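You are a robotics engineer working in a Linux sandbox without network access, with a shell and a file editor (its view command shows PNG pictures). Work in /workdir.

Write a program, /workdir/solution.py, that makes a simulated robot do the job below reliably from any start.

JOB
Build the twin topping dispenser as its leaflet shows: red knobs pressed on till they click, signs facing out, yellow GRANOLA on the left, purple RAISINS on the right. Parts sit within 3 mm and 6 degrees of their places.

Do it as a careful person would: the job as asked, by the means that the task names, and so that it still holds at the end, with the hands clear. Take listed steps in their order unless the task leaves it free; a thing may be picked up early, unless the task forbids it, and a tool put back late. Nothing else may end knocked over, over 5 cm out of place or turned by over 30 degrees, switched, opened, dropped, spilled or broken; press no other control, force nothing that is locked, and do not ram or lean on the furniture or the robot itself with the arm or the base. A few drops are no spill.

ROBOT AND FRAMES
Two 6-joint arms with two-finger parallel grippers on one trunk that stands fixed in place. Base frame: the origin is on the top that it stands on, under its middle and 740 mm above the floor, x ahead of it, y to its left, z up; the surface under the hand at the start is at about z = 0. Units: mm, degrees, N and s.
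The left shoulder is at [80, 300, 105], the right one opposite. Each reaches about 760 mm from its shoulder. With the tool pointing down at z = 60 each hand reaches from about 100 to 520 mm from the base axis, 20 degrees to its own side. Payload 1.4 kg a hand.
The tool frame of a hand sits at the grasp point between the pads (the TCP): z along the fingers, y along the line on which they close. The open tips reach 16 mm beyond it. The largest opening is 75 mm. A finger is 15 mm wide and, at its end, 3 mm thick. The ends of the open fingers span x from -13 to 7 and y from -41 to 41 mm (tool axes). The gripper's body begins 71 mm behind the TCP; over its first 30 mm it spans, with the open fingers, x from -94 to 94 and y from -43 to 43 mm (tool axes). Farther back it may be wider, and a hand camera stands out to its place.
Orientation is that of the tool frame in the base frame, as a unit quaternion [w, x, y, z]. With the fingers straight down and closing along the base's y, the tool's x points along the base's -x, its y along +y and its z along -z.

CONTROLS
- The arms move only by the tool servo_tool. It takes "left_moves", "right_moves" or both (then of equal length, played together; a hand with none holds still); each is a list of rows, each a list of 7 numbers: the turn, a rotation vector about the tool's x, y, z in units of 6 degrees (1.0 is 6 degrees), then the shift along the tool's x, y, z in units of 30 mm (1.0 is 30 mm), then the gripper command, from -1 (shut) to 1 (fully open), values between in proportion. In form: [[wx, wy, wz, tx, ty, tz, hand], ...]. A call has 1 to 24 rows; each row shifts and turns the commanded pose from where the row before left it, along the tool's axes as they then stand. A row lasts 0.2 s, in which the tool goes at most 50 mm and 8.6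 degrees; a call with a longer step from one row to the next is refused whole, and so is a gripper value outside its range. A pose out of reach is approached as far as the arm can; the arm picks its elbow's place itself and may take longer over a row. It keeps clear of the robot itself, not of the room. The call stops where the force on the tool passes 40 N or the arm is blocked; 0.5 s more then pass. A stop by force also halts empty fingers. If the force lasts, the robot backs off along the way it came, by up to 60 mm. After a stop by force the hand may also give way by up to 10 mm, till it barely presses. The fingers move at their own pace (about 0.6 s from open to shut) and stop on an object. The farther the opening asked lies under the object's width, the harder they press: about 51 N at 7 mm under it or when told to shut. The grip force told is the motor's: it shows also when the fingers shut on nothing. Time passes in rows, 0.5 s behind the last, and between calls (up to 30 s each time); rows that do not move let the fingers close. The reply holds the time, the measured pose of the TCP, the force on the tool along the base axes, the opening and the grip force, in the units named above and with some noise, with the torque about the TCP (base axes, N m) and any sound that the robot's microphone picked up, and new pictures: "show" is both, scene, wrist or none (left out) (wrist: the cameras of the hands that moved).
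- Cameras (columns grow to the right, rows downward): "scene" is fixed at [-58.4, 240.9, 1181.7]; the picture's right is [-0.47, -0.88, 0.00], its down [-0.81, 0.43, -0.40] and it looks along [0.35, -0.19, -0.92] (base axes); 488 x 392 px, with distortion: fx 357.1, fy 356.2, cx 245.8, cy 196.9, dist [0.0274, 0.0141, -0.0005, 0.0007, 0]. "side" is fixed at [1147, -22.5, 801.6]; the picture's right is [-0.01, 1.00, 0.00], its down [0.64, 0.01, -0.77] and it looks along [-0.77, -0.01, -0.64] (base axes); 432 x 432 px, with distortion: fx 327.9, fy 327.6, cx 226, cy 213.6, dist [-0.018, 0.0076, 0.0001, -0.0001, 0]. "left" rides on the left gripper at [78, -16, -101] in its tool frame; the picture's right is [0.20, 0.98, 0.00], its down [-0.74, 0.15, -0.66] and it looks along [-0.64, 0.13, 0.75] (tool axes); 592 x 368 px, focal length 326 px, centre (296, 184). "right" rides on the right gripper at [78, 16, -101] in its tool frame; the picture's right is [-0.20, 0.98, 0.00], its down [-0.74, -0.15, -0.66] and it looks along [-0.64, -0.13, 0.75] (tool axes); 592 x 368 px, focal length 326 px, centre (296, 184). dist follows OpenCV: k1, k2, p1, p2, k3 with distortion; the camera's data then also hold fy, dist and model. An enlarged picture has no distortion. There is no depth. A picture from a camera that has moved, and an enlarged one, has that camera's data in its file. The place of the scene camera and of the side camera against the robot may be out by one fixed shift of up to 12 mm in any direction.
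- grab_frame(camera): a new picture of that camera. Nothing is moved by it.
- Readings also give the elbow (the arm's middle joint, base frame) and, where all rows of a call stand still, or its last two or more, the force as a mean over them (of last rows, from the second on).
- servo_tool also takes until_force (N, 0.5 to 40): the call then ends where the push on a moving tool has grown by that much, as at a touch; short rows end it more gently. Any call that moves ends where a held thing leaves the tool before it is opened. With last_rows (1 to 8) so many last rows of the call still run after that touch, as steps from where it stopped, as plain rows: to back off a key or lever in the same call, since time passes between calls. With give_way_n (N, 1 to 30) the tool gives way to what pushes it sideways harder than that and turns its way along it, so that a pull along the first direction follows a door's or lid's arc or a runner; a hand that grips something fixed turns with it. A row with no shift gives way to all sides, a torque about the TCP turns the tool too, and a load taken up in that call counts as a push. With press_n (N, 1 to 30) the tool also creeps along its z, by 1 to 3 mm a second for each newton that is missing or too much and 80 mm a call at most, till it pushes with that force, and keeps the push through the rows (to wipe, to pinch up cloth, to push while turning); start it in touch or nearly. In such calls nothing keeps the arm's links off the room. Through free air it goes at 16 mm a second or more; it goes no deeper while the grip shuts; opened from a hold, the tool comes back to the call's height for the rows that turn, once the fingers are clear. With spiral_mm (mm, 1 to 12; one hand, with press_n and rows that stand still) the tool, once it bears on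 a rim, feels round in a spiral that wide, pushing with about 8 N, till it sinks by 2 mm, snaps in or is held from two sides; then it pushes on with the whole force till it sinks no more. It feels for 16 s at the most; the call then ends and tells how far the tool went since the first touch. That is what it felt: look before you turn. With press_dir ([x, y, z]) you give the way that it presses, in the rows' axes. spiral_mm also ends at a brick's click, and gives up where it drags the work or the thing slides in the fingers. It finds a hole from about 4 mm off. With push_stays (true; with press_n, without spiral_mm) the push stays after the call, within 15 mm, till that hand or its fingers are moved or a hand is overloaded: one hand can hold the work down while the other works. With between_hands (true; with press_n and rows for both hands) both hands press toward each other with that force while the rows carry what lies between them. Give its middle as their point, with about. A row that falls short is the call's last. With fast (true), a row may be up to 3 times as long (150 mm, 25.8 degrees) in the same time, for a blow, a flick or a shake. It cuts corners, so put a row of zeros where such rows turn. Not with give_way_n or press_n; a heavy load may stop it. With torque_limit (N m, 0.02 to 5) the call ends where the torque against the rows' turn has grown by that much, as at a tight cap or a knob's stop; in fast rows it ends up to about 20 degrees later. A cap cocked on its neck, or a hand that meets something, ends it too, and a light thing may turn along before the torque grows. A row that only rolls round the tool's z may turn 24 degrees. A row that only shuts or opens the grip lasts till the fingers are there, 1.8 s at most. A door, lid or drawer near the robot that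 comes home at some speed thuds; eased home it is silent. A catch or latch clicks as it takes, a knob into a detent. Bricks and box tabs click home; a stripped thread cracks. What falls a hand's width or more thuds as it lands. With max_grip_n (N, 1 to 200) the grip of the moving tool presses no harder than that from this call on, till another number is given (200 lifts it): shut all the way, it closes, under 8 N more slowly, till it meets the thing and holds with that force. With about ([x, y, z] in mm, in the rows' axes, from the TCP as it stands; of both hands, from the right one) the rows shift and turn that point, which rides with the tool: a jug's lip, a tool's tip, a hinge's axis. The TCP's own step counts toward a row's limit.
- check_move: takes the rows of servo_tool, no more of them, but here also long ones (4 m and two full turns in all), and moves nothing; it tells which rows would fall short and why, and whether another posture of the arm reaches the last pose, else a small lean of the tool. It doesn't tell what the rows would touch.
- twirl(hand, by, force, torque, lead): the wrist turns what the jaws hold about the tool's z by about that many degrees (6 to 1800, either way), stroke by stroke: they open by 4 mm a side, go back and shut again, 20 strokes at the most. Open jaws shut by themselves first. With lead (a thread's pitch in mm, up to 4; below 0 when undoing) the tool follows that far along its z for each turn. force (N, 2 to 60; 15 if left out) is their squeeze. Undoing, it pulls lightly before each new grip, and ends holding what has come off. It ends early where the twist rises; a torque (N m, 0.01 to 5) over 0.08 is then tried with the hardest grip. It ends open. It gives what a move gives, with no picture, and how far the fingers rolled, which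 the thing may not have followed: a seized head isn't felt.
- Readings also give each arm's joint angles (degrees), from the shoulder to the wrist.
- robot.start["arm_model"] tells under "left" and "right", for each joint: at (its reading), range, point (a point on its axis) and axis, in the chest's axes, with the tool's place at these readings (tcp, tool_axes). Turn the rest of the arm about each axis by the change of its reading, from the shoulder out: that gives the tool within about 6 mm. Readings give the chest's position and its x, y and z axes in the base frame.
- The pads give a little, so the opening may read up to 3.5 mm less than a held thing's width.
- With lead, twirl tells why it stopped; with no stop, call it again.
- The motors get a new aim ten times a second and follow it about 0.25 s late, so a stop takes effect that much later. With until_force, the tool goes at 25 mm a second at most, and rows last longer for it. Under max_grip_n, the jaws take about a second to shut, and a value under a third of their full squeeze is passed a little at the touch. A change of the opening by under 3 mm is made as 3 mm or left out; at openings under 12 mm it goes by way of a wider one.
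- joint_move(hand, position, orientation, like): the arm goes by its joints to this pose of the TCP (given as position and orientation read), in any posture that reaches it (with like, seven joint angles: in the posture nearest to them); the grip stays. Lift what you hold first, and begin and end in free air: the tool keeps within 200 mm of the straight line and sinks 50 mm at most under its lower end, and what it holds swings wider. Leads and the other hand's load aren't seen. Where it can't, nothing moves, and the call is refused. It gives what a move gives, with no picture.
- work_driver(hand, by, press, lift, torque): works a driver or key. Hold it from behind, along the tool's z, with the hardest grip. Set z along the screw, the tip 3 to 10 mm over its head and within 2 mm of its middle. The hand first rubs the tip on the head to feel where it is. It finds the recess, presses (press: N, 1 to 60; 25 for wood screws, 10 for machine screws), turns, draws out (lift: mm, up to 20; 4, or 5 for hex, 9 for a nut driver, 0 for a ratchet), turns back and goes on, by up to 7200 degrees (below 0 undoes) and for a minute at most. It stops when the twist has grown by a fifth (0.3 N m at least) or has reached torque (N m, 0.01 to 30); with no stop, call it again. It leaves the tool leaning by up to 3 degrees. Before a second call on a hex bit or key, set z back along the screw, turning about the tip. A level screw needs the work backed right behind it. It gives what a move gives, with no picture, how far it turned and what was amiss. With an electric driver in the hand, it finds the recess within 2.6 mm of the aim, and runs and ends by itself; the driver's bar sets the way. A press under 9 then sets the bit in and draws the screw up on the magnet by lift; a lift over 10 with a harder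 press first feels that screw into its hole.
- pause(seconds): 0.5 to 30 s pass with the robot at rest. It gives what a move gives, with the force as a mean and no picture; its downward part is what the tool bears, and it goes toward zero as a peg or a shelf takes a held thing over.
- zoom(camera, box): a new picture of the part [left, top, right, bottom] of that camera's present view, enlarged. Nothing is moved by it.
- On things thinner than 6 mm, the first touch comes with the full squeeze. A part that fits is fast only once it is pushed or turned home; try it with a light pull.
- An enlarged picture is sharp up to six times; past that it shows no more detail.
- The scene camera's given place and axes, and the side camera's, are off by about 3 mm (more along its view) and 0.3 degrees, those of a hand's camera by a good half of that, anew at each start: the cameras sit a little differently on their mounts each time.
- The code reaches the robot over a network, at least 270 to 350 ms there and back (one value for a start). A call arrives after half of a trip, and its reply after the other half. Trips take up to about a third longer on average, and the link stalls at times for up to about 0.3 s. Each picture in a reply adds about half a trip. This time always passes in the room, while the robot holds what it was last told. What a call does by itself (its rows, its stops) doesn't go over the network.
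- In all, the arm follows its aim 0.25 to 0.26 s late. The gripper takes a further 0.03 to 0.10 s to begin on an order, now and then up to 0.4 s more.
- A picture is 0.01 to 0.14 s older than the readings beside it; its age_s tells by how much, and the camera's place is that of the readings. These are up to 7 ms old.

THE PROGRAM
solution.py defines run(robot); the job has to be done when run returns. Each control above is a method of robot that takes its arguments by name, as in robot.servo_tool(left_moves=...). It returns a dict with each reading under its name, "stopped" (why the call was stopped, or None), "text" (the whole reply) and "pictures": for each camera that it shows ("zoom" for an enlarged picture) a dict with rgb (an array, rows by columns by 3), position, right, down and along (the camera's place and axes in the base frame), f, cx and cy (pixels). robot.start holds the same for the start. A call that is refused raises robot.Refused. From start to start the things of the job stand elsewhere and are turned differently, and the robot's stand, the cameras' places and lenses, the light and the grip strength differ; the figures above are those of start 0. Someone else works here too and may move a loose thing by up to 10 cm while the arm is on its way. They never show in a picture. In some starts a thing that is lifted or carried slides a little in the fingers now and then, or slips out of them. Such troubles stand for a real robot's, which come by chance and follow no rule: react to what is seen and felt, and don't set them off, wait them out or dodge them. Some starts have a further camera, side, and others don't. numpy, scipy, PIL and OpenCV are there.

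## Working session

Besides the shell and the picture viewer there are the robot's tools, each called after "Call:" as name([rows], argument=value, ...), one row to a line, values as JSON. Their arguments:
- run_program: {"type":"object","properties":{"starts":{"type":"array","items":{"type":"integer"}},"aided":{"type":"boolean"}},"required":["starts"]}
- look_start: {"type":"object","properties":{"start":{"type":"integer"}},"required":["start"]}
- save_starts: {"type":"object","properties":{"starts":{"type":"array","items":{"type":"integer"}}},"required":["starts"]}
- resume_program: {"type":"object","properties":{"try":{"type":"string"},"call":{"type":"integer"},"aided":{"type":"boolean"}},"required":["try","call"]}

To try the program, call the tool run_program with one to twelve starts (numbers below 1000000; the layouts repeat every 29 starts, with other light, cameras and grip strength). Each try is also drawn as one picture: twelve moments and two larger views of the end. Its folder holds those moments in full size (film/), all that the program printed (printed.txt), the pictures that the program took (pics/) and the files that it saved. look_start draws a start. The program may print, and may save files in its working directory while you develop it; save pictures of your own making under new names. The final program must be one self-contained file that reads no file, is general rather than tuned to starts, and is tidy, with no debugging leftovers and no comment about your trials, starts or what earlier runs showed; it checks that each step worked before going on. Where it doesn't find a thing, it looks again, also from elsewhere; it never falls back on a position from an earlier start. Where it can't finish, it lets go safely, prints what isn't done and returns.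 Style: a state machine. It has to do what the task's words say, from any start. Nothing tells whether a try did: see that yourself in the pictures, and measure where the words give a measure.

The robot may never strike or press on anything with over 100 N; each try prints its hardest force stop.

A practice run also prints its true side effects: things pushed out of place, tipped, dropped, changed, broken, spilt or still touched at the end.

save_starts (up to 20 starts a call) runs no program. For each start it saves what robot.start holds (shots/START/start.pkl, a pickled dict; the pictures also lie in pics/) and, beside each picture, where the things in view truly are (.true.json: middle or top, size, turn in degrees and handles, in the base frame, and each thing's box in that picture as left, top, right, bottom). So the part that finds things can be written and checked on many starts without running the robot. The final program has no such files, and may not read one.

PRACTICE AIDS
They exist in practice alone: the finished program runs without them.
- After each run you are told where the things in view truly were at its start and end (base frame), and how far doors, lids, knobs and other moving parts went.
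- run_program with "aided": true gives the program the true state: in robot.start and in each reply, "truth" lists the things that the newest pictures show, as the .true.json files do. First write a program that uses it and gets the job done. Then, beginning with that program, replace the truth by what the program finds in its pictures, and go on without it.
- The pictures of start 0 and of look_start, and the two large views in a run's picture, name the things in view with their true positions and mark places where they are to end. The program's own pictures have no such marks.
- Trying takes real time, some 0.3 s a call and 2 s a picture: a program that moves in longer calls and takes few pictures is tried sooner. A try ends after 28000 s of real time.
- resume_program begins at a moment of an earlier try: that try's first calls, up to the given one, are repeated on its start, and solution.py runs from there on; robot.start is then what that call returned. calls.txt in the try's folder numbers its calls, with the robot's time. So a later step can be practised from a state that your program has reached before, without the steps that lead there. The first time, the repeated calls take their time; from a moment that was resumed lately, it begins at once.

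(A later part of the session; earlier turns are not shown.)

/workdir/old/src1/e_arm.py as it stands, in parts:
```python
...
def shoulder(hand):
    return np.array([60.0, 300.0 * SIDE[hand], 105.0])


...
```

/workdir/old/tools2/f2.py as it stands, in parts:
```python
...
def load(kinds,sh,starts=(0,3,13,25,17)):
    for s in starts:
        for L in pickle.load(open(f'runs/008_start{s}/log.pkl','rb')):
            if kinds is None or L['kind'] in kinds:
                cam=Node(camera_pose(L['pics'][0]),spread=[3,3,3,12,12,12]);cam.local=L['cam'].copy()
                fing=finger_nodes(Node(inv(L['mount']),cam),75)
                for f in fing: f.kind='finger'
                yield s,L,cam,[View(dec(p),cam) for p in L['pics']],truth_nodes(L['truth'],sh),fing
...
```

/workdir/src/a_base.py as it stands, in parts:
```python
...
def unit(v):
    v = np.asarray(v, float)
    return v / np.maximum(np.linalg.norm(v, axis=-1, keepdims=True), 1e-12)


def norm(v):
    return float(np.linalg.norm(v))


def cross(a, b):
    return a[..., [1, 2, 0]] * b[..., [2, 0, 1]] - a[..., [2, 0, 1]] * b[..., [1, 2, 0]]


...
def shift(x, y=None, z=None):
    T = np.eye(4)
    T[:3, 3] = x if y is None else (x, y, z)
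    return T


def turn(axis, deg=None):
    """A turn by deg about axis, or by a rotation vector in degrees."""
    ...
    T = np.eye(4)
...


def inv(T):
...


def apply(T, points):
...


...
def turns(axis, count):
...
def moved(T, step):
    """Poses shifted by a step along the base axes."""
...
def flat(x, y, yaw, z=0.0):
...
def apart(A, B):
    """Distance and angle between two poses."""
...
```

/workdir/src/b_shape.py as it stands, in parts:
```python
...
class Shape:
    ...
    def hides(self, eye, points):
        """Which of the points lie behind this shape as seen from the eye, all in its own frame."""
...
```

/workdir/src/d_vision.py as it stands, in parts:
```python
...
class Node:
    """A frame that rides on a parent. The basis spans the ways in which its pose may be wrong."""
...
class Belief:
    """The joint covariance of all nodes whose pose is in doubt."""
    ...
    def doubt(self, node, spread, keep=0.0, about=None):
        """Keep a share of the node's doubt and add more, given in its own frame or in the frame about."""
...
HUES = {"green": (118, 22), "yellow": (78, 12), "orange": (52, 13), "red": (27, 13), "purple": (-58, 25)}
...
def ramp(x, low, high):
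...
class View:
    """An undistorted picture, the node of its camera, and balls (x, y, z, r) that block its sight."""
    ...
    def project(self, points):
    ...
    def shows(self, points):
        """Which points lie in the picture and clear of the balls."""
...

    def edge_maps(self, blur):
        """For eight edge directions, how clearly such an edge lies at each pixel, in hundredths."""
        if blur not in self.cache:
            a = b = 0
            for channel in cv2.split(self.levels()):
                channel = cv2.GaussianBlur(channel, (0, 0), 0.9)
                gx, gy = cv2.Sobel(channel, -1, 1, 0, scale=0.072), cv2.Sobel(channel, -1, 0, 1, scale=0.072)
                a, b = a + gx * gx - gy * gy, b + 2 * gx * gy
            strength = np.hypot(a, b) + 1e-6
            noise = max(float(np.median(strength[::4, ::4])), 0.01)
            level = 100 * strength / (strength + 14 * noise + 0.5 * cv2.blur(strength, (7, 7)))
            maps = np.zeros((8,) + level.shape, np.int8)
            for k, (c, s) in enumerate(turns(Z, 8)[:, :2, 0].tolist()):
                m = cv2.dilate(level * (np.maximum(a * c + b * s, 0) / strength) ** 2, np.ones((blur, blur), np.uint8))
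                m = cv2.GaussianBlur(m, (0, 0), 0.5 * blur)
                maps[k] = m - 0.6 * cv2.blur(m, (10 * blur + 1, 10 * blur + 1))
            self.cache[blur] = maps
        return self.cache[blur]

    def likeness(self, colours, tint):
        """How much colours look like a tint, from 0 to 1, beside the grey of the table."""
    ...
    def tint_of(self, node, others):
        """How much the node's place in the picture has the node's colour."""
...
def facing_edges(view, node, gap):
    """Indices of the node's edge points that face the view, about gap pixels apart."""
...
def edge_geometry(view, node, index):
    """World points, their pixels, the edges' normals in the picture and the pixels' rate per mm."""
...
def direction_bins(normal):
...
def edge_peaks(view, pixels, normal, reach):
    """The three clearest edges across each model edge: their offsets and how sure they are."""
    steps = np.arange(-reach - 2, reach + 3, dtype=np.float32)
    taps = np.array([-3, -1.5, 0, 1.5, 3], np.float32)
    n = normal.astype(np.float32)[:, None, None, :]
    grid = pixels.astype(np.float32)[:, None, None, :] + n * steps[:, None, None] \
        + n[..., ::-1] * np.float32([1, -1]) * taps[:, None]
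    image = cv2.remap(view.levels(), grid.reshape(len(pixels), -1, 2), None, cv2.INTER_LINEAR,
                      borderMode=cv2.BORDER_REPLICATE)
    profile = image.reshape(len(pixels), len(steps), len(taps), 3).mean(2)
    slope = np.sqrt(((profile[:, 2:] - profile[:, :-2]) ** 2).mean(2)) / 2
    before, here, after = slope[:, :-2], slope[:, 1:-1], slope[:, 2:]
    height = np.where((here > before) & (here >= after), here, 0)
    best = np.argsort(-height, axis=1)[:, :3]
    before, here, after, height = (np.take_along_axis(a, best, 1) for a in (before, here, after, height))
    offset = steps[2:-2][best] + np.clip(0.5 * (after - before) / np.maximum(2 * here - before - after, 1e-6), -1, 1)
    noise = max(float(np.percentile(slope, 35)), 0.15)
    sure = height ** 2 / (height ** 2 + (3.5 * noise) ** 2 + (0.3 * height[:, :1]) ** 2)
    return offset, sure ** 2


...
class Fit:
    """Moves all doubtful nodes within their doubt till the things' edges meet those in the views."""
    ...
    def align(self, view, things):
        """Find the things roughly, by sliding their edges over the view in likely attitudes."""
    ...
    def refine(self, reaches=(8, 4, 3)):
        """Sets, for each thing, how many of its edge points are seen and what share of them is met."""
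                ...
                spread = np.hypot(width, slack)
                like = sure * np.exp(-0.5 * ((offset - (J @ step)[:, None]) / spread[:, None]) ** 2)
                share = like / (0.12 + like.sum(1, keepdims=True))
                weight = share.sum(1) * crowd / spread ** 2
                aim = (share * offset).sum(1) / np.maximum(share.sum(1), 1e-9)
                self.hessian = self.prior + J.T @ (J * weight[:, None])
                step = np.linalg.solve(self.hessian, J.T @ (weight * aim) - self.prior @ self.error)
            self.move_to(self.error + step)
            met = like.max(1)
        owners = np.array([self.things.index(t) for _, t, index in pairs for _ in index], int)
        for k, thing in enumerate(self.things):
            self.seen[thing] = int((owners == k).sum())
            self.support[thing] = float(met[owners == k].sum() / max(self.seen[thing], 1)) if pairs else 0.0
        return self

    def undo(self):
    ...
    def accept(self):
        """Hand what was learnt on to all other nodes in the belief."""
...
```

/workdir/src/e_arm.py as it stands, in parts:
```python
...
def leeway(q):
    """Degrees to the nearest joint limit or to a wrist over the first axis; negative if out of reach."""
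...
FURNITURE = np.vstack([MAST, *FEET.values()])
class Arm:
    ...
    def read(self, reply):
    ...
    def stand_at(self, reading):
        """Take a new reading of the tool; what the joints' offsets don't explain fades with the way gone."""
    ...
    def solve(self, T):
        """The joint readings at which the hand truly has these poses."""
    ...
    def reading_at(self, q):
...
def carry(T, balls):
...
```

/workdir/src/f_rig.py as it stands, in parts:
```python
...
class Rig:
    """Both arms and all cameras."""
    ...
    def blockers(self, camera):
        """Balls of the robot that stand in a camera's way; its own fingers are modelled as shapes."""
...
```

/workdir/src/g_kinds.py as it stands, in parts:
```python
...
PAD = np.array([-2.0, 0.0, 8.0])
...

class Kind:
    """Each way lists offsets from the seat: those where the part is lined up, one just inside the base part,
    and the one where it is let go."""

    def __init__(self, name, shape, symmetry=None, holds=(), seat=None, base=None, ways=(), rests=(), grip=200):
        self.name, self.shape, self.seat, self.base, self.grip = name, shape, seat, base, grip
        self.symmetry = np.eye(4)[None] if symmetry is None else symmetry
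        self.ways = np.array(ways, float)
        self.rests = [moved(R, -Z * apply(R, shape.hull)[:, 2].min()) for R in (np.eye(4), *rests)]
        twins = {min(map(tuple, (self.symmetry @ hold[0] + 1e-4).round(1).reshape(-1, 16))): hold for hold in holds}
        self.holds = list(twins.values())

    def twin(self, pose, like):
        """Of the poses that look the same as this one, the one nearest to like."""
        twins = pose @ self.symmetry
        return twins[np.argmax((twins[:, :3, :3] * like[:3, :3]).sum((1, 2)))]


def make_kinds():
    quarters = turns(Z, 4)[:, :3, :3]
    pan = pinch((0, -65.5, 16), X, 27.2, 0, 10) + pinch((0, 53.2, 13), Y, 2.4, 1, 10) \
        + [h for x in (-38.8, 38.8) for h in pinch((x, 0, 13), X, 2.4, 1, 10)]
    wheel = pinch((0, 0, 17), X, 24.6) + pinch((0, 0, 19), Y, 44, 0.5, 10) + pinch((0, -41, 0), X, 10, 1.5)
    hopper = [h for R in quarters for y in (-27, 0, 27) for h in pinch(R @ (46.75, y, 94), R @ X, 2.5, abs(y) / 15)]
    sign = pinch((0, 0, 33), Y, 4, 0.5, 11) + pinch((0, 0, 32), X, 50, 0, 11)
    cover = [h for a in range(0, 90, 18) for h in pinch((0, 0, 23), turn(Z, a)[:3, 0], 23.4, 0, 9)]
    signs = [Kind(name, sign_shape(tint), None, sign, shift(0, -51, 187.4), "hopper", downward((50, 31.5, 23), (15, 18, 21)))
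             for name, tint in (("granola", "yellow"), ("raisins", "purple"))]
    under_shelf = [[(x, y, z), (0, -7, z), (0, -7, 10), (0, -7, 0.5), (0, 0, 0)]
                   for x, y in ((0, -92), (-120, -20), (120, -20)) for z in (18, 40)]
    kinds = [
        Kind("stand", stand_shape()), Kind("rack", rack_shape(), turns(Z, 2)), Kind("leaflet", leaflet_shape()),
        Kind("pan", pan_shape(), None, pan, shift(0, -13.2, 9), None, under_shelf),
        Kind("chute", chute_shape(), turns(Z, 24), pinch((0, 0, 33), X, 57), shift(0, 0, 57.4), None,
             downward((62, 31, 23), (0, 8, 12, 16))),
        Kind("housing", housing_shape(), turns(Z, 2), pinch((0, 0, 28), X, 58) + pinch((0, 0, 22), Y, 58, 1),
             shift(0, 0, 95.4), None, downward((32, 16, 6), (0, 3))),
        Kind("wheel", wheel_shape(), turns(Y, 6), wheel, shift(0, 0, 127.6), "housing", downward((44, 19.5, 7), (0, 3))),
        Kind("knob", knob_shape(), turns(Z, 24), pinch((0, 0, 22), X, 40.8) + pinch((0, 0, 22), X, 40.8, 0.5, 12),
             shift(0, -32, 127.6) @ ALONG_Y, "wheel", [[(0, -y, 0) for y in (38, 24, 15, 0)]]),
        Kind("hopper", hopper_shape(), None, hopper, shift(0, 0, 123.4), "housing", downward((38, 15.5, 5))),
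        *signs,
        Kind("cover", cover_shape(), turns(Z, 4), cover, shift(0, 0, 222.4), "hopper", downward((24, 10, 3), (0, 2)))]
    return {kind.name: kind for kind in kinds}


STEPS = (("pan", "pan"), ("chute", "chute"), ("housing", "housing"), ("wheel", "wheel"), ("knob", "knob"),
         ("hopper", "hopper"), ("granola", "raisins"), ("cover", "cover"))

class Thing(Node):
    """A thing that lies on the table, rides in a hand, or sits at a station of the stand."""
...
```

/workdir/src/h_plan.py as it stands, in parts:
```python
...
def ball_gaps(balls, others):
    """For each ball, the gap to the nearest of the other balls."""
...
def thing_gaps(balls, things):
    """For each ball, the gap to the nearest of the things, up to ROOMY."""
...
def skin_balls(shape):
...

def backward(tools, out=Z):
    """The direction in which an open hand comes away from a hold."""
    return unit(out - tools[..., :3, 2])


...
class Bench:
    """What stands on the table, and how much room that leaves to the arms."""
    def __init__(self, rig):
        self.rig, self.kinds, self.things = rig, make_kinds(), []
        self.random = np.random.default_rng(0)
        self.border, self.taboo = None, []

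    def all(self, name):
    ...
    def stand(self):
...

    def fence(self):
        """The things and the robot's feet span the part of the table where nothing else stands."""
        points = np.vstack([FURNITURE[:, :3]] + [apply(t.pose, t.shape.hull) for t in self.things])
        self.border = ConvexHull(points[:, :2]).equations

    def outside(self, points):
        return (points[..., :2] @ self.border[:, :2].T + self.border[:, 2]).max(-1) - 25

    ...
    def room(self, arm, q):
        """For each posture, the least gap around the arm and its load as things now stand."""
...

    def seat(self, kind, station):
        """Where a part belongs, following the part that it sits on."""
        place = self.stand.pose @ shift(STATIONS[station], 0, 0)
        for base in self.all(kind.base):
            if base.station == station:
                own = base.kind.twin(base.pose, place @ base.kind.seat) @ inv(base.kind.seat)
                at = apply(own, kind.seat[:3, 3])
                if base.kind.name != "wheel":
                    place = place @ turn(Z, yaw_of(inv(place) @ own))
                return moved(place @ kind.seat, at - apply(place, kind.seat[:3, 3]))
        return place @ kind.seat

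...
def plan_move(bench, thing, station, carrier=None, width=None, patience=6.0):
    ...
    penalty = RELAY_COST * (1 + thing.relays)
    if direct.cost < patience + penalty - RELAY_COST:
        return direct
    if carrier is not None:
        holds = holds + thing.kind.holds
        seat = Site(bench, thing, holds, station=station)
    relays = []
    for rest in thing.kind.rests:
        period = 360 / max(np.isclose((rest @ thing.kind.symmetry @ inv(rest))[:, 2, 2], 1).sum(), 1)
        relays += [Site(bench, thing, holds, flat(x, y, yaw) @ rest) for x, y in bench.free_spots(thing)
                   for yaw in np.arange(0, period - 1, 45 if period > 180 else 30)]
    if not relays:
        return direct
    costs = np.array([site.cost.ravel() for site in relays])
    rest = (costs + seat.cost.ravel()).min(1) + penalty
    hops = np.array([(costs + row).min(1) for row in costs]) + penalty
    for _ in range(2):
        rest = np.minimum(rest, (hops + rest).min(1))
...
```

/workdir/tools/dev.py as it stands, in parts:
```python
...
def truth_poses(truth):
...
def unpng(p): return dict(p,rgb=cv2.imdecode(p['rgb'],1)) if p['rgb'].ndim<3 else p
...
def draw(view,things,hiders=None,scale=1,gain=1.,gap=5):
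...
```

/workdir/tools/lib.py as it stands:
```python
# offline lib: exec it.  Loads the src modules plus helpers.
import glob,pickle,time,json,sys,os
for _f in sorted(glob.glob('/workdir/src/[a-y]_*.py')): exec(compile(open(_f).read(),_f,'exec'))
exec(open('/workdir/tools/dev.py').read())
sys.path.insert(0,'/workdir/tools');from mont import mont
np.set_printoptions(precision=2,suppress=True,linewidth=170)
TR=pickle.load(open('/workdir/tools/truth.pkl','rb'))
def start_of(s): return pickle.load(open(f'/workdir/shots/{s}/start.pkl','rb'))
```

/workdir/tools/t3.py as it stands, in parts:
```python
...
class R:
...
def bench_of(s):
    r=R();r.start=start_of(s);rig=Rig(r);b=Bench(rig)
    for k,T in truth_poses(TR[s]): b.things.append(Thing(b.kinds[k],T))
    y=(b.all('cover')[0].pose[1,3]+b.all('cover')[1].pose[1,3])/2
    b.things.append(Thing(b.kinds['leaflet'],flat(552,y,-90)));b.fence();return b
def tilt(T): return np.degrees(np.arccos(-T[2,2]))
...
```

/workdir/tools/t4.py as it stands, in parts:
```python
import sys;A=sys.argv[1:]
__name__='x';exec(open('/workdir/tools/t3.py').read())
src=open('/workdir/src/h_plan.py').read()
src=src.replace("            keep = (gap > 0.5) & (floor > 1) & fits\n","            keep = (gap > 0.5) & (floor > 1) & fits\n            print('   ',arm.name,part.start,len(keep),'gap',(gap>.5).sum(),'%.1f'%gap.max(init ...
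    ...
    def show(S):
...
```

```bash
cd /workdir && python - <<'E'
p='/workdir/src/g_kinds.py';s=open(p).read()
s=s.replace('''    def __init__(self, name, shape, symmetry=None, holds=(), seat=None, base=None, ways=(), rests=(), grip=200):
        self.name, self.shape, self.seat, self.base, self.grip = name, shape, seat, base, grip
        self.symmetry = np.eye(4)[None] if symmetry is None else symmetry
''','''    def __init__(self, name, shape, symmetry=None, holds=(), seat=None, base=None, ways=(), rests=(), grip=200):
        self.name, self.shape, self.seat, self.base, self.grip = name, shape, seat, base, grip
        self.symmetry = np.eye(4)[None] if symmetry is None else symmetry
        self.lookalikes = LOOKALIKES.get(name, [])
''')
s=s.replace('''class Kind:''','''HALF_TURN = turn(Z, 180)
LOOKALIKES = {"pan": [HALF_TURN], "housing": [turn(Z, 90)], "wheel": [HALF_TURN], "hopper": list(turns(Z, 4)[1:])}


class Kind:''')
s=s.replace('''    def twin(self''','''    def period(self, rest):
        """The turn on the table after which the thing looks the same again."""
        return 360 / np.isclose((rest @ self.symmetry @ inv(rest))[:, 2, 2], 1).sum()

    def twin(self''')
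s=s.replace('''STEPS = ''','''STOCK = {"leaflet": 1, "stand": 1, "pan": 2, "wheel": 2, "knob": 2, "granola": 1, "raisins": 1, "rack": 1, "housing": 2,
         "cover": 2, "chute": 2, "hopper": 2}
STEPS = ''')
open(p,'w').write(s)
p='/workdir/src/h_plan.py';s=open(p).read()
s=s.replace('''        period = 360 / max(np.isclose((rest @ thing.kind.symmetry @ inv(rest))[:, 2, 2], 1).sum(), 1)
''','''        period = thing.kind.period(rest)
''')
s=s.replace('''        self.border, self.taboo = None, []
''','''        self.taboo = []
        self.fence([])
''')
old=s[s.index('    def fence('):s.index('    def outside(')]
new='''    def fence(self, things):
        """The things and the robot's feet span the part of the table where nothing else stands."""
        feet = [arm.shoulder[:3, 3] + 130 * turns(Z, 12)[:, :3, 0] for arm in self.rig.arms.values()]
        self.border = ConvexHull(np.vstack(feet + [apply(t.pose, t.shape.hull) for t in things])[:, :2]).equations

'''
s=s.replace(old,new)
s=s.replace('''    def seat(self''','''    def viewpoints(self, arm, point, near, far, size):
        """Postures with room from which the arm's camera sees a thing of that size at the point, and its places."""
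        along = unit(self.random.normal(size=(5000, 3)))
        along = along[(along[:, 2] < -0.12) & (along[:, 2] > -0.95)]
        right = unit(cross(along, self.random.normal(size=along.shape)))
        cameras = np.tile(np.eye(4), (len(along), 1, 1))
        cameras[:, :3] = np.stack([right, cross(along, right), along, point - along * self.random.uniform(near, far, (len(along), 1))], -1)
        q = arm.solve(cameras @ turn(X, -13) @ inv(arm.camera.local))
        index = np.flatnonzero(leeway(q) > 6)[:300]
        index = index[self.room(arm, q[index]) > 35]
        eyes = cameras[index, :3, 3]
        clear = thing_gaps(sightlines(eyes, point, size), self.things).min(1, initial=99) > 0
        return q[index[clear]], eyes[clear]

    def seat(self''')
s=s.replace('''def backward(''','''def sightlines(eyes, point, size):
    """Balls along the lines from the eyes to a thing of that size at the point."""
    near = point + size * unit(eyes - point)
    centres = near[:, None] + np.linspace(0, 0.93, 18)[:, None] ** 1.5 * (eyes - near)[:, None]
    return np.concatenate([centres, np.full(centres.shape[:2] + (1,), 8.0)], -1)


def backward(''')
open(p,'w').write(s)
p='/workdir/tools/t3.py';s=open(p).read()
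s=s.replace("b.fence()","b.fence(b.things)");open(p,'w').write(s)
E
cat > src/i_sight.py <<'E'


# ---------------------------------------------------------------- finding things and keeping track of them

TABLE_LOW, TABLE_HIGH = np.array([-60.0, -840.0]), np.array([760.0, 840.0])
ON_TABLE = (0.05, 0.05, 2.5, 2.0, 2.0, 0.05)
SHIFTED = (0.05, 0.05, 7, 7, 7, 0.05)
IN_HAND = (1.2, 2.0, 1.2, 1.0, 0.5, 1.0)
SLID = (1.5, 14, 1.5, 4, 0.5, 5)
SEATED = (0.7, 0.7, 1.5, 1.0, 1.0, 1.0)
DRIFT = np.array([0.01, 0.01, 0.06, 0.08, 0.08, 0.01])


def table_points(step):
    """Points of the table that an arm can reach."""
    points = np.mgrid[TABLE_LOW[0]:TABLE_HIGH[0]:step, TABLE_LOW[1]:TABLE_HIGH[1]:step, 0:1].reshape(3, -1).T
    return points[np.hypot(points[:, 0] - 60, np.abs(points[:, 1]) - 300) < 730]


class Search:
    """Slides a shape's edges and colour over the table as one view shows it, block by block and level by level."""

    LEVEL, BLOCK, RIM = 15.0, 420.0, 270.0

    def __init__(self, view, cell):
        self.view, self.cell, self.layers, self.maps = view, cell, {}, {}
        self.low = TABLE_LOW - self.RIM
        self.grid = np.moveaxis(np.mgrid[tuple(slice(a, b, cell) for a, b in zip(self.low, TABLE_HIGH + 2 * self.RIM))], 0, -1)

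    def layer(self, level, channel):
        """Edges of one direction, or one tint, as they would lie at the height of a level."""
        if level not in self.maps:
            pixels, depth = self.view.project(np.dstack([self.grid, np.full(self.grid.shape[:2], level * self.LEVEL)]))
            pixels = np.where(depth[..., None] > 20, pixels, -9).clip(-9, 9999).round().astype(np.int16)
            blocked = cv2.remap(self.view.sight, pixels, None, cv2.INTER_NEAREST) < depth
            self.maps[level] = np.where(blocked[..., None], np.int16(-9), pixels)
        if (level, channel) not in self.layers:
            if isinstance(channel, str):
                colours = cv2.remap(cv2.blur(self.view.rgb, (3, 3)), self.maps[level], None, cv2.INTER_NEAREST)
                layer = 100 * self.view.likeness(colours, channel) * (self.maps[level][..., 0] >= 0)
            else:
                image = self.view.edge_maps(3 if self.cell < 4 else 5)[channel]
                layer = cv2.remap(image.view(np.uint8), self.maps[level], None, cv2.INTER_NEAREST).view(np.int8)
            self.layers[level, channel] = layer.astype(np.int8)
        return self.layers[level, channel]

    def tally(self, points, channels, count):
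        """The mean over the points of their layers, for each shift of them within a block."""
        eye = self.view.camera.pose[:3, 3]
        levels = np.round(points[:, 2] / self.LEVEL).astype(int)
        slid = eye + (points - eye) * ((eye[2] - levels * self.LEVEL) / (eye[2] - points[:, 2]))[:, None]
        cells = np.round((slid[:, :2] - self.low) / self.cell).astype(int) - count // 2
        total = np.zeros((count, count), np.int16)
        for (i, j), level, channel in zip(cells.clip(0, np.array(self.grid.shape[:2]) - count).tolist(), levels.tolist(), channels):
            total += self.layer(level, channel)[i:i + count, j:j + count]
        return total / np.float32(100 * len(points))

    def candidates(self, kind, rests):
        """Likely poses, the best first."""
        shape, view, found = kind.shape, self.view, []
        size = min(self.BLOCK, 0.4 * view.camera.pose[2, 3])
        count = int(size / self.cell) + 2
        middles = np.unique((table_points(40)[view.shows(table_points(40)), :2] - TABLE_LOW) // size, axis=0)
        for (x, y), rest in itertools.product(TABLE_LOW + (middles + 0.5) * size, rests):
            period = kind.period(rest)
            yaws = np.linspace(0, period, int(np.radians(period) * shape.radius / (2.0 * self.cell)) + 1, endpoint=False)
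            best, best_yaw = np.full((count, count), -1, np.float32), np.zeros((count, count))
            for yaw in yaws if period > 20 else [0]:
                node = Node(flat(x, y, yaw) @ rest, shape=shape)
                index = facing_edges(view, node, shape.radius * view.f / (9 * norm(view.camera.pose[:3, 3] - (x, y, 0))))
                eye = apply(inv(node.pose), view.camera.pose[:3, 3])
                index = index[~shape.hides(eye, shape.points[index] + 0.3 * shape.out[index])]
                if len(index) < 8:
                    continue
                points, _, normal, _ = edge_geometry(view, node, index[np.argsort(shape.rank[index])[:90]])
                score = self.tally(points, direction_bins(normal).tolist(), count) \
                    + 0.3 * self.tally(apply(node.pose, shape.inner[:14]), [shape.tint] * 14, count)
                best_yaw[score > best] = yaw
                best = np.maximum(best, score)
            peaks = (best == ndimage.maximum_filter(best, int(shape.radius / self.cell / 2) + 3)) & (best > 0.15)
            found += [(best[i, j], flat(x + (i - count // 2) * self.cell, y + (j - count // 2) * self.cell, best_yaw[i, j]) @ rest)
                      for i, j in np.argwhere(peaks)]
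        return sorted(found, key=lambda pair: -pair[0])


class Sight:
    """Fits the things on the bench to what the cameras show."""

    def __init__(self, bench):
        self.bench, self.rig, self.belief = bench, bench.rig, bench.rig.belief

    def hiders(self, but=None):
        return [t for t in self.bench.things if t is not but] + [f for arm in self.rig.arms.values() for f in arm.fingers]

    def missing(self):
        return [name for name, count in STOCK.items() if len(self.bench.all(name)) < count]

    def trial(self, views, kind, pose, spread, about, but=None):
        """A thing of that kind near a pose, with the cameras as they are: its node and how well it fits."""
        belief, node = Belief(), Node(pose, shape=kind.shape)
        belief.doubt(node, spread, about=about)
        fit = Fit(belief, views, [node], self.hiders(but))
        fit.align(views[0], [node])
        fit.refine()
        return node, fit.support[node] * min(fit.seen[node] / 20, 1)

    def find(self, view, tumbled=False):
        """Add what the view shows of the missing things."""
        searches = {}
        for name in self.missing():
            kind = self.bench.kinds[name]
            cell = 6.0 if kind.shape.radius > 120 else 3.0
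            search = searches.setdefault(cell, Search(view, cell))
            rests = kind.rests if tumbled else [moved(kind.rests[0], 4 * Z * (name in ("granola", "raisins")))]
            rated = []
            for score, pose in search.candidates(kind, rests)[:40]:
                if len(rated) < 7 and self.has_room(kind, pose):
                    node, support = max((self.trial([view], kind, pose @ look, (0.05, 0.05, 3, 3, 3, 0.05), shift(pose[:3, 3]))
                                         for look in [np.eye(4), *kind.lookalikes]), key=lambda pair: pair[1])
                    rated.append((score, support, view.tint_of(node, self.hiders()), node.pose))
            self.rated = rated
            for score, support, tint, pose in sorted(rated, key=lambda r: -(r[0] + r[1] + 0.2 * r[2])):
                if name in self.missing() and score + support + 0.2 * tint > 0.5 and self.has_room(kind, pose):
                    self.bench.things.append(Thing(kind, pose))
                    self.belief.doubt(self.bench.things[-1], ON_TABLE, about=shift(pose[:3, 3]))

    def has_room(self, kind, pose):
        balls = carry(pose, skin_balls(kind.shape))
        friends = ("rack", "granola", "raisins") if kind.name in ("rack", "granola", "raisins") else ()
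        others = [t for t in self.bench.things if t.kind.name not in friends]
        inside = [np.all(np.abs(apply(inv(t.pose), apply(pose, kind.shape.middle)) - t.shape.middle) < (t.shape.upper - t.shape.lower) / 2)
                  for t in others]
        return not any(inside) and thing_gaps(balls, others).min() > 0.5 and ball_gaps(balls, FURNITURE).min() > -25

    def fit(self, views):
        fit = Fit(self.belief, views, self.bench.things, self.hiders())
        for view in views:
            fit.align(view, self.bench.things)
        return fit.refine((10, 5, 3))

    def study(self, views, suspect=None):
        """Learn from the views. The suspect may have been shifted, may have slid in a hand, or be the other way round."""
        for thing in self.bench.things:
            self.belief.doubt(thing, DRIFT if thing.parent is None else 0.1 * np.array(IN_HAND), 1.0, shift(thing.middle))
        fit = self.fit(views)
        if suspect is not None:
            held = isinstance(suspect.parent, Node) and suspect.station is None
            about = suspect.parent.pose @ shift(PAD) if held else shift(suspect.pose[:3, 3])
            looks = [np.eye(4)] + ([] if held else suspect.kind.lookalikes)
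            node, support = max((self.trial(views, suspect.kind, suspect.pose @ look, SLID if held else SHIFTED, about, suspect)
                                 for look in looks), key=lambda pair: pair[1])
            way, angle = apart(node.pose, suspect.pose)
            if support > 1.08 * fit.support[suspect] + 0.01 and (way > 1.5 or angle > 2):
                change = inv(suspect.pose) @ node.pose
                fit.undo()
                suspect.local = suspect.local @ change
                self.belief.doubt(suspect, IN_HAND if held else ON_TABLE, about=about)
                fit = self.fit(views)
        return fit
E
cat > tools/t6.py <<'E'
import sys;A=sys.argv[1:]
__name__='x';exec(open('/workdir/tools/t3.py').read())
def layout_of(f): return int(f.split('start')[1].split('/')[0])%29
def test(f,show=False):
    d=pickle.load(open(f,'rb'));r=R();r.start=d['start'];rig=Rig(r)
    for h,a in rig.arms.items(): a.stand_at(a.reading_at(d['q'][h]))
    b=Bench(rig);S=Sight(b);v=View(unpng(d['pic']),rig.cameras['scene'],rig.blockers('scene'))
    t0=time.time();log={}
    class Spy(Sight):
        def __setattr__(s,k,x):
            if k=='rated': log[s.missing()[0] if False else len(log)]=x
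            object.__setattr__(s,k,x)
    S=Spy(b);S.find(v);t1=time.time();fit=S.study([v]);fit.accept()
    tr=truth_poses(TR[layout_of(f)]);off=np.median([min((t.pose[:3,3]-T[:3,3] for t in b.all(k)),key=norm) for k,T in tr if b.all(k)],axis=0)
    bad=[]
    for k,T in tr:
        e=[(norm(t.pose[:3,3]-off-T[:3,3]),apart(t.kind.twin(t.pose,T),T)[1]) for t in b.all(k)]
        e=min(e) if e else (999,0)
        if e[0]>7 or e[1]>9: bad.append('%s %.0f/%.0f'%(k,*e))
    print(layout_of(f),f.split('/')[1],'t %.1f'%(t1-t0),'off',off[:2].round(),'missing',S.missing(),'bad',bad)
    if show:
        for name,x in zip(STOCK,log.values()): print('  ',name,' '.join('%.2f,%.2f,%.2f'%r[:3] for r in x[:5]))
        cv2.imwrite('v/a.png',draw(v,b.things,gain=1.3,gap=3))
if A[0].endswith('pkl'): test(A[0],True)
else:
    for f in sorted(glob.glob('runs/*/pano.pkl')):
        if layout_of(f) in eval(A[0]) and (len(A)<2 or f.split('/')[1]>=A[1]): test(f)
E
python tools/t6.py runs/011_start1/pano.pkl; python tools/t6.py runs/011_start0/pano.pkl; python - <<'E'
import pickle
TR=pickle.load(open('/workdir/tools/truth.pkl','rb'))
print([[int(t['yaw']) for t in TR[s] if 'sign' in t['name']] for s in range(29)])
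E
```

```text
1 011_start1 t 9.4 off [7. 6.] missing [] bad ['pan 1/179', 'housing 1/89', 'granola 410/90', 'rack 833/90', 'pan 4/180', 'wheel 1/180', 'raisins 464/90']
   leaflet 0.63,0.29,0.65 0.50,0.14,0.58 0.49,0.16,0.74 0.47,0.12,0.83 0.46,0.15,0.73
   stand 0.64,0.26,0.99 0.50,0.16,0.91 0.49,0.20,0.97 0.44,0.11,0.90 0.44,0.12,0.76
   pan 0.66,0.08,0.77 0.64,0.07,0.82 0.52,0.06,0.80 0.32,0.21,0.06 0.31,0.19,0.00
   wheel 0.66,0.17,0.94 0.63,0.16,0.95 0.52,0.15,0.95 0.35,0.14,0.25 0.34,0.23,0.34
   knob 0.80,0.16,1.00 0.79,0.13,0.98 0.42,0.07,0.00 0.42,0.13,0.00 0.31,0.19,0.29
   granola 0.68,0.10,0.96 0.53,0.31,0.00 0.52,0.32,0.00 0.52,0.34,0.00 0.52,0.29,0.00
   raisins 0.60,0.15,0.86 0.53,0.31,0.00 0.52,0.32,0.00 0.52,0.34,0.00 0.52,0.29,0.00
   rack 0.53,0.31,1.00 0.52,0.23,1.00 0.52,0.18,0.94 0.52,0.18,0.65 0.52,0.23,1.00
   housing 0.77,0.15,0.79 0.69,0.15,0.59 0.49,0.14,0.61 0.47,0.22,1.00 0.47,0.29,0.99
   cover 0.73,0.23,1.00 0.70,0.24,1.00 0.60,0.34,1.00 0.56,0.33,1.00 0.53,0.38,1.00
   chute 0.75,0.16,1.00 0.74,0.22,1.00 0.50,0.03,0.89 0.46,0.12,0.88 0.45,0.11,0.72
   hopper 0.61,0.15,0.98 0.56,0.15,0.98 0.44,0.09,0.78 0.44,0.13,0.82 0.43,0.11,0.86
0 011_start0 t 9.2 off [-15.  -8.] missing [] bad ['pan 2/179', 'housing 1/90', 'wheel 175/4', 'granola 0/179', 'rack 783/78', 'hopper 2/90', 'raisins 348/84', 'cover 410/0']
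   leaflet 0.58,0.32,0.92 0.56,0.34,0.94 0.54,0.15,0.78 0.54,0.21,0.61 0.51,0.13,0.68
   stand 0.66,0.21,0.97 0.64,0.21,0.97 0.45,0.17,0.99 0.45,0.08,0.89 0.44,0.08,0.87
   pan 0.66,0.11,0.88 0.59,0.11,0.90 0.47,0.13,0.90 0.39,0.18,0.75 0.30,0.10,0.57
   wheel 0.61,0.15,0.95 0.47,0.21,0.57 0.47,0.10,0.70 0.47,0.22,0.58 0.46,0.19,0.57
   knob 0.81,0.19,1.00 0.81,0.16,1.00 0.52,0.10,0.93 0.42,0.23,0.85 0.40,0.09,0.79
   granola 0.69,0.17,0.94 0.54,0.08,0.82 0.50,0.40,0.00 0.50,0.27,0.01 0.48,0.52,0.01
   raisins 0.55,0.10,0.67 0.53,0.14,0.77 0.50,0.40,0.00 0.49,0.27,0.00 0.48,0.52,0.00
   rack 0.53,0.08,0.78 0.50,0.14,0.59 0.50,0.20,0.91 0.48,0.22,1.00 0.48,0.24,1.00
   housing 0.69,0.30,0.61 0.58,0.33,0.38 0.49,0.26,0.94 0.48,0.16,1.00 0.48,0.29,0.65
   cover 0.71,0.36,1.00 0.58,0.28,1.00 0.54,0.26,1.00 0.48,0.22,1.00 0.47,0.21,0.86
   chute 0.75,0.13,1.00 0.73,0.21,1.00 0.48,0.10,0.98 0.45,0.11,0.82 0.45,0.08,1.00
   hopper 0.55,0.15,0.97 0.53,0.13,0.99 0.44,0.13,0.76 0.43,0.19,0.75 0.42,0.11,0.73
[[-102, -102], [-90, -90], [-90, -90], [-67, -67], [-91, -91], [-105, -105], [-91, -91], [-95, -95], [-90, -90], [-93, -93], [-72, -72], [-88, -88], [-85, -85], [-87, -87], [-111, -111], [-96, -96], [-110, -110], [-106, -106], [-98, -98], [-86, -86], [-93, -93], [-101, -101], [-97, -97], [-94, -94], [-92, -92], [-98, -98], [-96, -96], [-95, -95], [-90, -90]]
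```

```bash
cd /workdir && python - <<'E'
p='/workdir/src/d_vision.py';s=open(p).read()
s=s.replace('''    def edge_maps(self, blur):''','''    def grain(self):
        """The slope across an edge that noise alone makes."""
        if "grain" not in self.cache:
            strips = cv2.blur(self.levels(), (1, 7))[::7]
            slope = np.sqrt(((strips[:, 2:] - strips[:, :-2]) ** 2).mean(2)) / 2
            self.cache["grain"] = max(float(np.percentile(slope, 35)), 0.1)
        return self.cache["grain"]

    def edge_maps(self, blur):''')
s=s.replace('''    noise = max(float(np.percentile(slope, 35)), 0.15)
    sure = height ** 2 / (height ** 2 + (3.5 * noise) ** 2 + (0.3 * height[:, :1]) ** 2)
''','''    sure = height ** 2 / (height ** 2 + (4.5 * view.grain()) ** 2 + (0.25 * height[:, :1]) ** 2)
''')
s=s.replace('''            met = like.max(1)
''','''            met = (sure * np.exp(-0.5 * ((offset - (J @ step)[:, None]) / (slack[:, None] + 0.35)) ** 2)).max(1)
''')
open(p,'w').write(s)
p='/workdir/src/i_sight.py';s=open(p).read()
old=s[s.index('                score = self.tally('):s.index('                best_yaw[score')]
new='''                inside, around = apply(node.pose, shape.inner[:14]), self.surroundings(node)
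                score = self.tally(points, direction_bins(normal).tolist(), count) \\
                    + 0.35 * (self.tally(inside, [shape.tint] * 14, count) - self.tally(around, [shape.tint] * 14, count))
'''
s=s.replace(old,new)
s=s.replace('''    def candidates(self''','''    def surroundings(self, node):
        """Points of the table that are seen just outside a thing's outline."""
        eye, points = self.view.camera.pose[:3, 3], apply(node.pose, node.shape.hull)
        shadow = eye + (points - eye) * (eye[2] / (eye[2] - points[:, 2:]))
        return shadow[np.argmax(COMPASS @ shadow.T, axis=1)] + 9 * COMPASS

    def candidates(self''')
s=s.replace('''

def table_points''','''COMPASS = turns(Z, 14)[:, :3, 0]


def table_points''')
open(p,'w').write(s)
E
python tools/t6.py runs/011_start1/pano.pkl; python tools/t6.py runs/011_start0/pano.pkl; python tools/t1.py 0 | tail -8
```

```text
1 011_start1 t 9.5 off [8. 6.] missing [] bad ['granola 1/180', 'rack 332/77', 'hopper 687/106', 'raisins 1/180']
   leaflet 0.63,0.52,0.67 0.51,0.26,0.70 0.48,0.23,0.40 0.43,0.12,0.93 0.43,0.15,0.87
   stand 0.62,0.60,0.99 0.42,0.17,0.89 0.42,0.17,0.67 0.42,0.11,0.79 0.42,0.12,0.68
   pan 0.70,0.45,0.77 0.69,0.56,0.89 0.55,0.55,0.89 0.31,0.34,0.06 0.31,0.26,0.00
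   wheel 0.71,0.63,0.94 0.67,0.64,0.95 0.55,0.65,0.95 0.38,0.23,0.33 0.37,0.23,0.47
   knob 0.85,0.50,1.00 0.84,0.64,0.98 0.42,0.46,0.00 0.42,0.42,0.00 0.31,0.33,0.38
   granola 0.73,0.79,0.99 0.53,0.63,0.00 0.52,0.69,0.00 0.52,0.67,0.00 0.52,0.58,0.00
   raisins 0.65,0.66,0.86 0.53,0.63,0.00 0.52,0.69,0.00 0.52,0.67,0.00 0.52,0.58,0.00
   rack 0.48,0.20,0.84 0.47,0.38,0.59 0.47,0.28,0.65 0.46,0.26,0.57 0.46,0.33,0.52
   housing 0.78,0.69,0.77 0.68,0.71,0.60 0.40,0.15,0.97 0.39,0.32,0.99 0.37,0.30,0.45
   cover 0.72,0.65,1.00 0.62,0.63,1.00 0.44,0.27,0.77 0.44,0.24,0.92 0.43,0.31,0.98
   chute 0.66,0.55,1.00 0.49,0.66,1.00 0.43,0.29,0.88 0.42,0.31,0.25 0.38,0.21,0.92
   hopper 0.42,0.45,0.98 0.35,0.16,0.79 0.33,0.23,0.35 0.32,0.17,0.76 0.31,0.11,0.77
0 011_start0 t 9.6 off [-14.  -8.] missing [] bad ['housing 343/64', 'wheel 446/86', 'granola 341/35', 'rack 396/44', 'wheel 602/83', 'hopper 240/149', 'raisins 393/35', 'cover 410/0']
   leaflet 0.58,0.40,0.72 0.55,0.49,0.94 0.53,0.39,0.61 0.51,0.38,0.61 0.51,0.41,0.83
   stand 0.63,0.47,0.97 0.58,0.47,0.97 0.46,0.16,0.96 0.38,0.16,0.72 0.34,0.12,0.71
   pan 0.70,0.56,0.92 0.63,0.50,0.89 0.51,0.51,0.93 0.39,0.26,0.66 0.31,0.13,0.49
   wheel 0.46,0.36,0.49 0.39,0.21,0.79 0.39,0.39,0.48 0.38,0.34,0.62 0.38,0.35,0.60
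   knob 0.86,0.56,1.00 0.85,0.61,1.00 0.46,0.29,0.93 0.45,0.41,0.45 0.39,0.47,0.02
   granola 0.50,0.66,0.00 0.49,0.37,0.01 0.48,0.59,0.02 0.45,0.77,0.00 0.43,0.42,0.44
   raisins 0.50,0.66,0.00 0.49,0.37,0.00 0.48,0.59,0.00 0.45,0.75,0.00 0.43,0.49,0.00
   rack 0.54,0.31,0.60 0.48,0.18,0.69 0.45,0.30,0.67 0.44,0.29,0.43 0.43,0.18,0.83
   housing 0.59,0.70,0.39 0.40,0.23,0.82 0.40,0.28,0.94 0.37,0.20,0.89 0.37,0.29,0.77
   cover 0.65,0.68,1.00 0.46,0.25,0.51 0.45,0.24,0.78 0.45,0.35,0.67 0.44,0.37,0.54
   chute 0.59,0.62,1.00 0.57,0.61,1.00 0.39,0.25,0.75 0.39,0.20,0.74 0.33,0.20,0.41
   hopper 0.41,0.33,0.96 0.33,0.25,0.80 0.33,0.22,0.65 0.32,0.26,0.79 0.31,0.19,0.75
21 r pred 0.6 0.25 old 1.9 0.32 t 0.05 0.09 sta 0.60 whe 0.60 hop 0.32 gra 0.75 rac 0.47 cov 0.57 whe 0.51 rai 0.48
24 r pred 1.8 0.38 old 2.8 0.41 t 0.04 0.05 sta 0.58 pan 0.49 chu 0.57 hou 0.59 cov 0.66
27 r pred 1.5 0.14 old 2.3 0.40 t 0.03 0.08 sta 0.56 rac 0.34 whe 0.59 cov 0.69
30 r pred 0.8 0.13 old 2.1 0.24 t 0.03 0.09 sta 0.47 pan 0.59 chu 0.56 whe 0.58 rac 0.49 whe 0.55 rai 0.38 cov 0.52
33 r pred 0.6 0.10 old 2.5 0.32 t 0.04 0.11 sta 0.49 pan 0.56 chu 0.58 hou 0.58 hop 0.37 rac 0.49 hou 0.65 whe 0.58 rai 0.47
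36 r pred 0.9 0.18 old 0.3 0.09 t 0.04 0.11 sta 0.60 pan 0.52 whe 0.55 hop 0.36 pan 0.51 chu 0.63 hou 0.61
['sta 0.2', 'pan 0.9', 'chu 0.3', 'hou 0.4', 'whe 0.4', 'hop 1.4', 'gra 0.5', 'rac 0.9', 'cov 0.8', 'pan 0.6', 'chu 0.7', 'hou 1.1', 'whe 0.4', 'hop 1.6', 'rai 0.6', 'cov 0.8', 'kno 0.6']
[array([ 0.02,  0.25, -0.23, -1.25,  0.21, -4.44]), array([-0.03,  0.88, -0.33,  2.54, -0.15, -2.94])]
```

```bash
cd /workdir && python - <<'E'
import cv2
a=cv2.imread('/workdir/v/a.png');cv2.imwrite('/workdir/v/b.png',a[0:480,200:1000])
E
```

```text
(no output)
```

View /workdir/v/b.png

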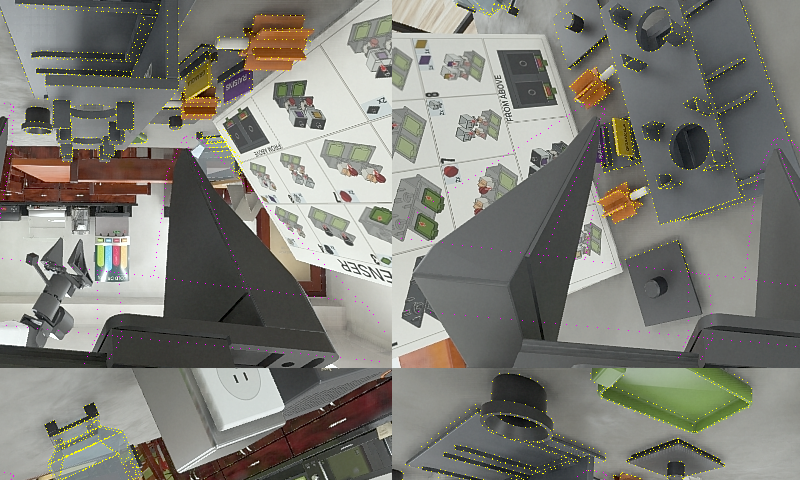

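```bash
cd /workdir && python tools/t6.py runs/011_start0/pano.pkl >/dev/null; python - <<'E'
import cv2
a=cv2.imread('/workdir/v/a.png');cv2.imwrite('/workdir/v/b.png',a[0:420,220:920])
E
```

```text
(no output)
```

View /workdir/v/b.png

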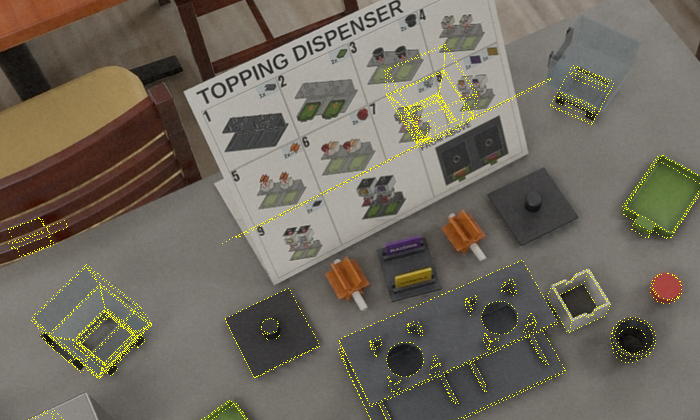

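```bash
cd /workdir && python - <<'E'
p='/workdir/src/i_sight.py';s=open(p).read()
s=s.replace('''                score = self.tally(points, direction_bins(normal).tolist(), count) \\
''','''                variety = min(0.4 + 4 * np.linalg.eigvalsh(normal.T @ normal / len(normal))[0], 1)
                score = variety * self.tally(points, direction_bins(normal).tolist(), count) \\
''')
old=s[s.index('    def find(self'):s.index('    def fit(self')]
new='''    def find(self, view, tumbled=False):
        """Add what the view shows of the missing things."""
        searches = {}
        for name in self.missing():
            kind = self.bench.kinds[name]
            cell = 6.0 if kind.shape.radius > 120 else 3.0
            search = searches.setdefault(cell, Search(view, cell))
            poses = [pair for pair in search.candidates(kind, kind.rests if tumbled else [kind.delivered])[:60]
                     if self.has_room(kind, pair[1])]
            rated = [self.rate(view, kind, *pair) for pair in poses[:7]]
            for worth, pose in sorted(rated, key=lambda pair: -pair[0]):
                if worth > FOUND and name in self.missing() and self.has_room(kind, pose):
                    self.bench.things.append(Thing(kind, pose))
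                    self.belief.doubt(self.bench.things[-1], ON_TABLE, about=shift(pose[:3, 3]))

    def rate(self, view, kind, score, pose):
        node, support = max((self.trial([view], kind, pose @ look, (0.05, 0.05, 3, 3, 3, 0.05), shift(pose[:3, 3]))
                             for look in [np.eye(4), *kind.lookalikes]), key=lambda pair: pair[1])
        tint = view.tint_of(node, self.hiders())
        return (score + support) * (0.3 + 0.7 * ramp(tint, 0.1, 0.6 if kind.shape.tint in HUES else 0.3)), node.pose

    def has_room(self, kind, pose):
        """Whether a thing can lie there. The rack is where the signs stand."""
        balls, middle = carry(pose, skin_balls(kind.shape)), apply(pose, kind.shape.middle)
        signs = [t for t in self.bench.things if t.kind.name in SIGNS and t.parent is None]
        if kind.name == "rack" and signs and min(norm(t.middle - middle) for t in signs) > 42:
            return False
        others = [t for t in self.bench.things if not {kind.name, t.kind.name} <= {"rack", *SIGNS}]
        inside = [np.all(np.abs(apply(inv(t.pose), middle) - t.shape.middle) < (t.shape.upper - t.shape.lower) / 2)
                  for t in others if t.kind.name not in ("stand", "pan")]
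        return not any(inside) and thing_gaps(balls, others).min() > -0.5 and ball_gaps(balls, FURNITURE).min() > -25

'''
s=s.replace(old,new)
s=s.replace('COMPASS =','FOUND = 0.72\nCOMPASS =')
open(p,'w').write(s)
p='/workdir/src/g_kinds.py';s=open(p).read()
s=s.replace('''HALF_TURN = ''','''SIGNS = ("granola", "raisins")
HALF_TURN = ''')
s=s.replace('''        twins = {min''','''        self.delivered = moved(self.rests[0], 4 * Z * (name in SIGNS))
        twins = {min''')
s=s.replace('''for name, tint in (("granola", "yellow"), ("raisins", "purple"))]''','''for name, tint in zip(SIGNS, ("yellow", "purple"))]''').replace('''("hopper", "hopper"), ("granola", "raisins"), ''','''("hopper", "hopper"), SIGNS, ''')
open(p,'w').write(s)
p='/workdir/tools/t6.py';s=open(p).read()
old=s[s.index('    class Spy'):s.index('    S=Spy')]
s=s.replace(old,'''    class Spy(Sight):
        def rate(s,view,kind,score,pose):
            r=Sight.rate(s,view,kind,score,pose);log.setdefault(kind.name,[]).append((r[0],score,*r[1][:2,3]));return r
''')
s=s.replace("for name,x in zip(STOCK,log.values()): print('  ',name,' '.join('%.2f,%.2f,%.2f'%r[:3] for r in x[:5]))","for name,x in log.items(): print('  ',name,' '.join('%.2f,%.2f(%d,%d)'%r for r in sorted(x)[::-1][:4]))")
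s=s.replace("        if e[0]>7 or e[1]>9:","        if e[0]>7 or (e[1]>9 and not(k in SIGNS and e[1]>170)):")
open(p,'w').write(s)
E
python tools/t6.py runs/011_start0/pano.pkl; python tools/t6.py runs/011_start1/pano.pkl;  python - <<'E'
import cv2
a=cv2.imread('/workdir/v/a.png');cv2.imwrite('/workdir/v/b.png',cv2.resize(a,None,fx=.7,fy=.7,interpolation=cv2.INTER_AREA))
E
```

```text
0 011_start0 t 9.8 off [-15.  -8.] missing ['rack', 'hopper'] bad ['rack 999/0', 'hopper 780/84', 'raisins 13/6']
   leaflet 0.97,0.58(548,-54) 0.80,0.48(541,129) 0.78,0.46(418,95) 0.75,0.45(700,23)
   stand 1.10,0.63(319,-6) 1.05,0.58(319,-6) 0.62,0.46(457,706) 0.58,0.42(366,0)
   pan 1.26,0.70(345,300) 1.13,0.63(395,-397) 1.03,0.51(345,300) 0.65,0.39(404,-415)
   wheel 1.24,0.65(486,63) 1.22,0.66(474,-111) 0.73,0.38(317,-599) 0.72,0.38(750,196)
   knob 1.46,0.85(267,-310) 1.42,0.86(124,168) 0.75,0.46(282,-768) 0.66,0.34(213,-581)
   granola 1.42,0.74(442,-14) 1.02,0.55(442,-2) 0.69,0.39(526,-787) 0.66,0.43(248,-585)
   raisins 1.05,0.59(494,-14) 0.95,0.57(489,-31) 0.33,0.39(443,-14) 0.31,0.37(65,55)
   rack 0.61,0.33(458,-33) 0.61,0.38(510,3) 0.50,0.32(466,-5)
   housing 1.46,0.72(90,66) 1.29,0.59(309,-196) 0.68,0.40(462,506) 0.68,0.36(462,458)
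   cover 1.33,0.65(468,186) 1.23,0.64(469,-222) 0.81,0.49(489,19) 0.81,0.44(167,-630)
   chute 1.21,0.59(225,-226) 1.19,0.57(265,187) 0.60,0.30(547,382) 0.55,0.31(579,-380)
   hopper 0.74,0.41(559,384) 0.66,0.40(601,-392) 0.43,0.31(427,474) 0.38,0.29(315,790)
1 011_start1 t 10.2 off [8. 6.] missing ['rack'] bad ['rack 999/0']
   leaflet 1.15,0.63(572,-298) 0.86,0.40(524,106) 0.77,0.41(563,9) 0.74,0.48(717,-359)
   stand 1.22,0.62(297,-335) 0.59,0.42(481,409) 0.59,0.42(524,626) 0.57,0.39(488,-330)
   pan 1.25,0.69(365,-665) 1.15,0.70(410,49) 1.10,0.55(365,-665) 0.20,0.34(512,-327)
   wheel 1.34,0.71(508,-207) 1.32,0.67(503,-409) 1.20,0.55(503,-409) 0.49,0.37(229,336)
   knob 1.48,0.84(277,-71) 1.34,0.85(149,-672) 0.44,0.31(774,148) 0.27,0.42(82,-482)
   granola 1.42,0.63(477,-326) 0.33,0.39(361,-508) 0.32,0.38(361,-508) 0.31,0.39(314,-214)
   raisins 1.21,0.55(530,-325) 0.33,0.39(361,-508) 0.32,0.38(361,-508) 0.31,0.37(331,381)
   rack 0.65,0.39(514,-323) 0.54,0.38(525,-354)
   housing 1.47,0.78(340,-527) 1.39,0.68(291,-199) 0.71,0.39(458,217) 0.68,0.37(781,-514)
   cover 1.37,0.72(492,-102) 1.25,0.62(493,-509) 1.06,0.47(618,-659) 0.77,0.50(468,135)
   chute 1.21,0.66(174,-143) 1.16,0.49(74,-483) 0.73,0.42(608,-637) 0.72,0.43(187,-174)
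   hopper 0.99,0.53(609,-642) 0.86,0.42(553,42) 0.56,0.33(445,773) 0.50,0.35(436,213)
```

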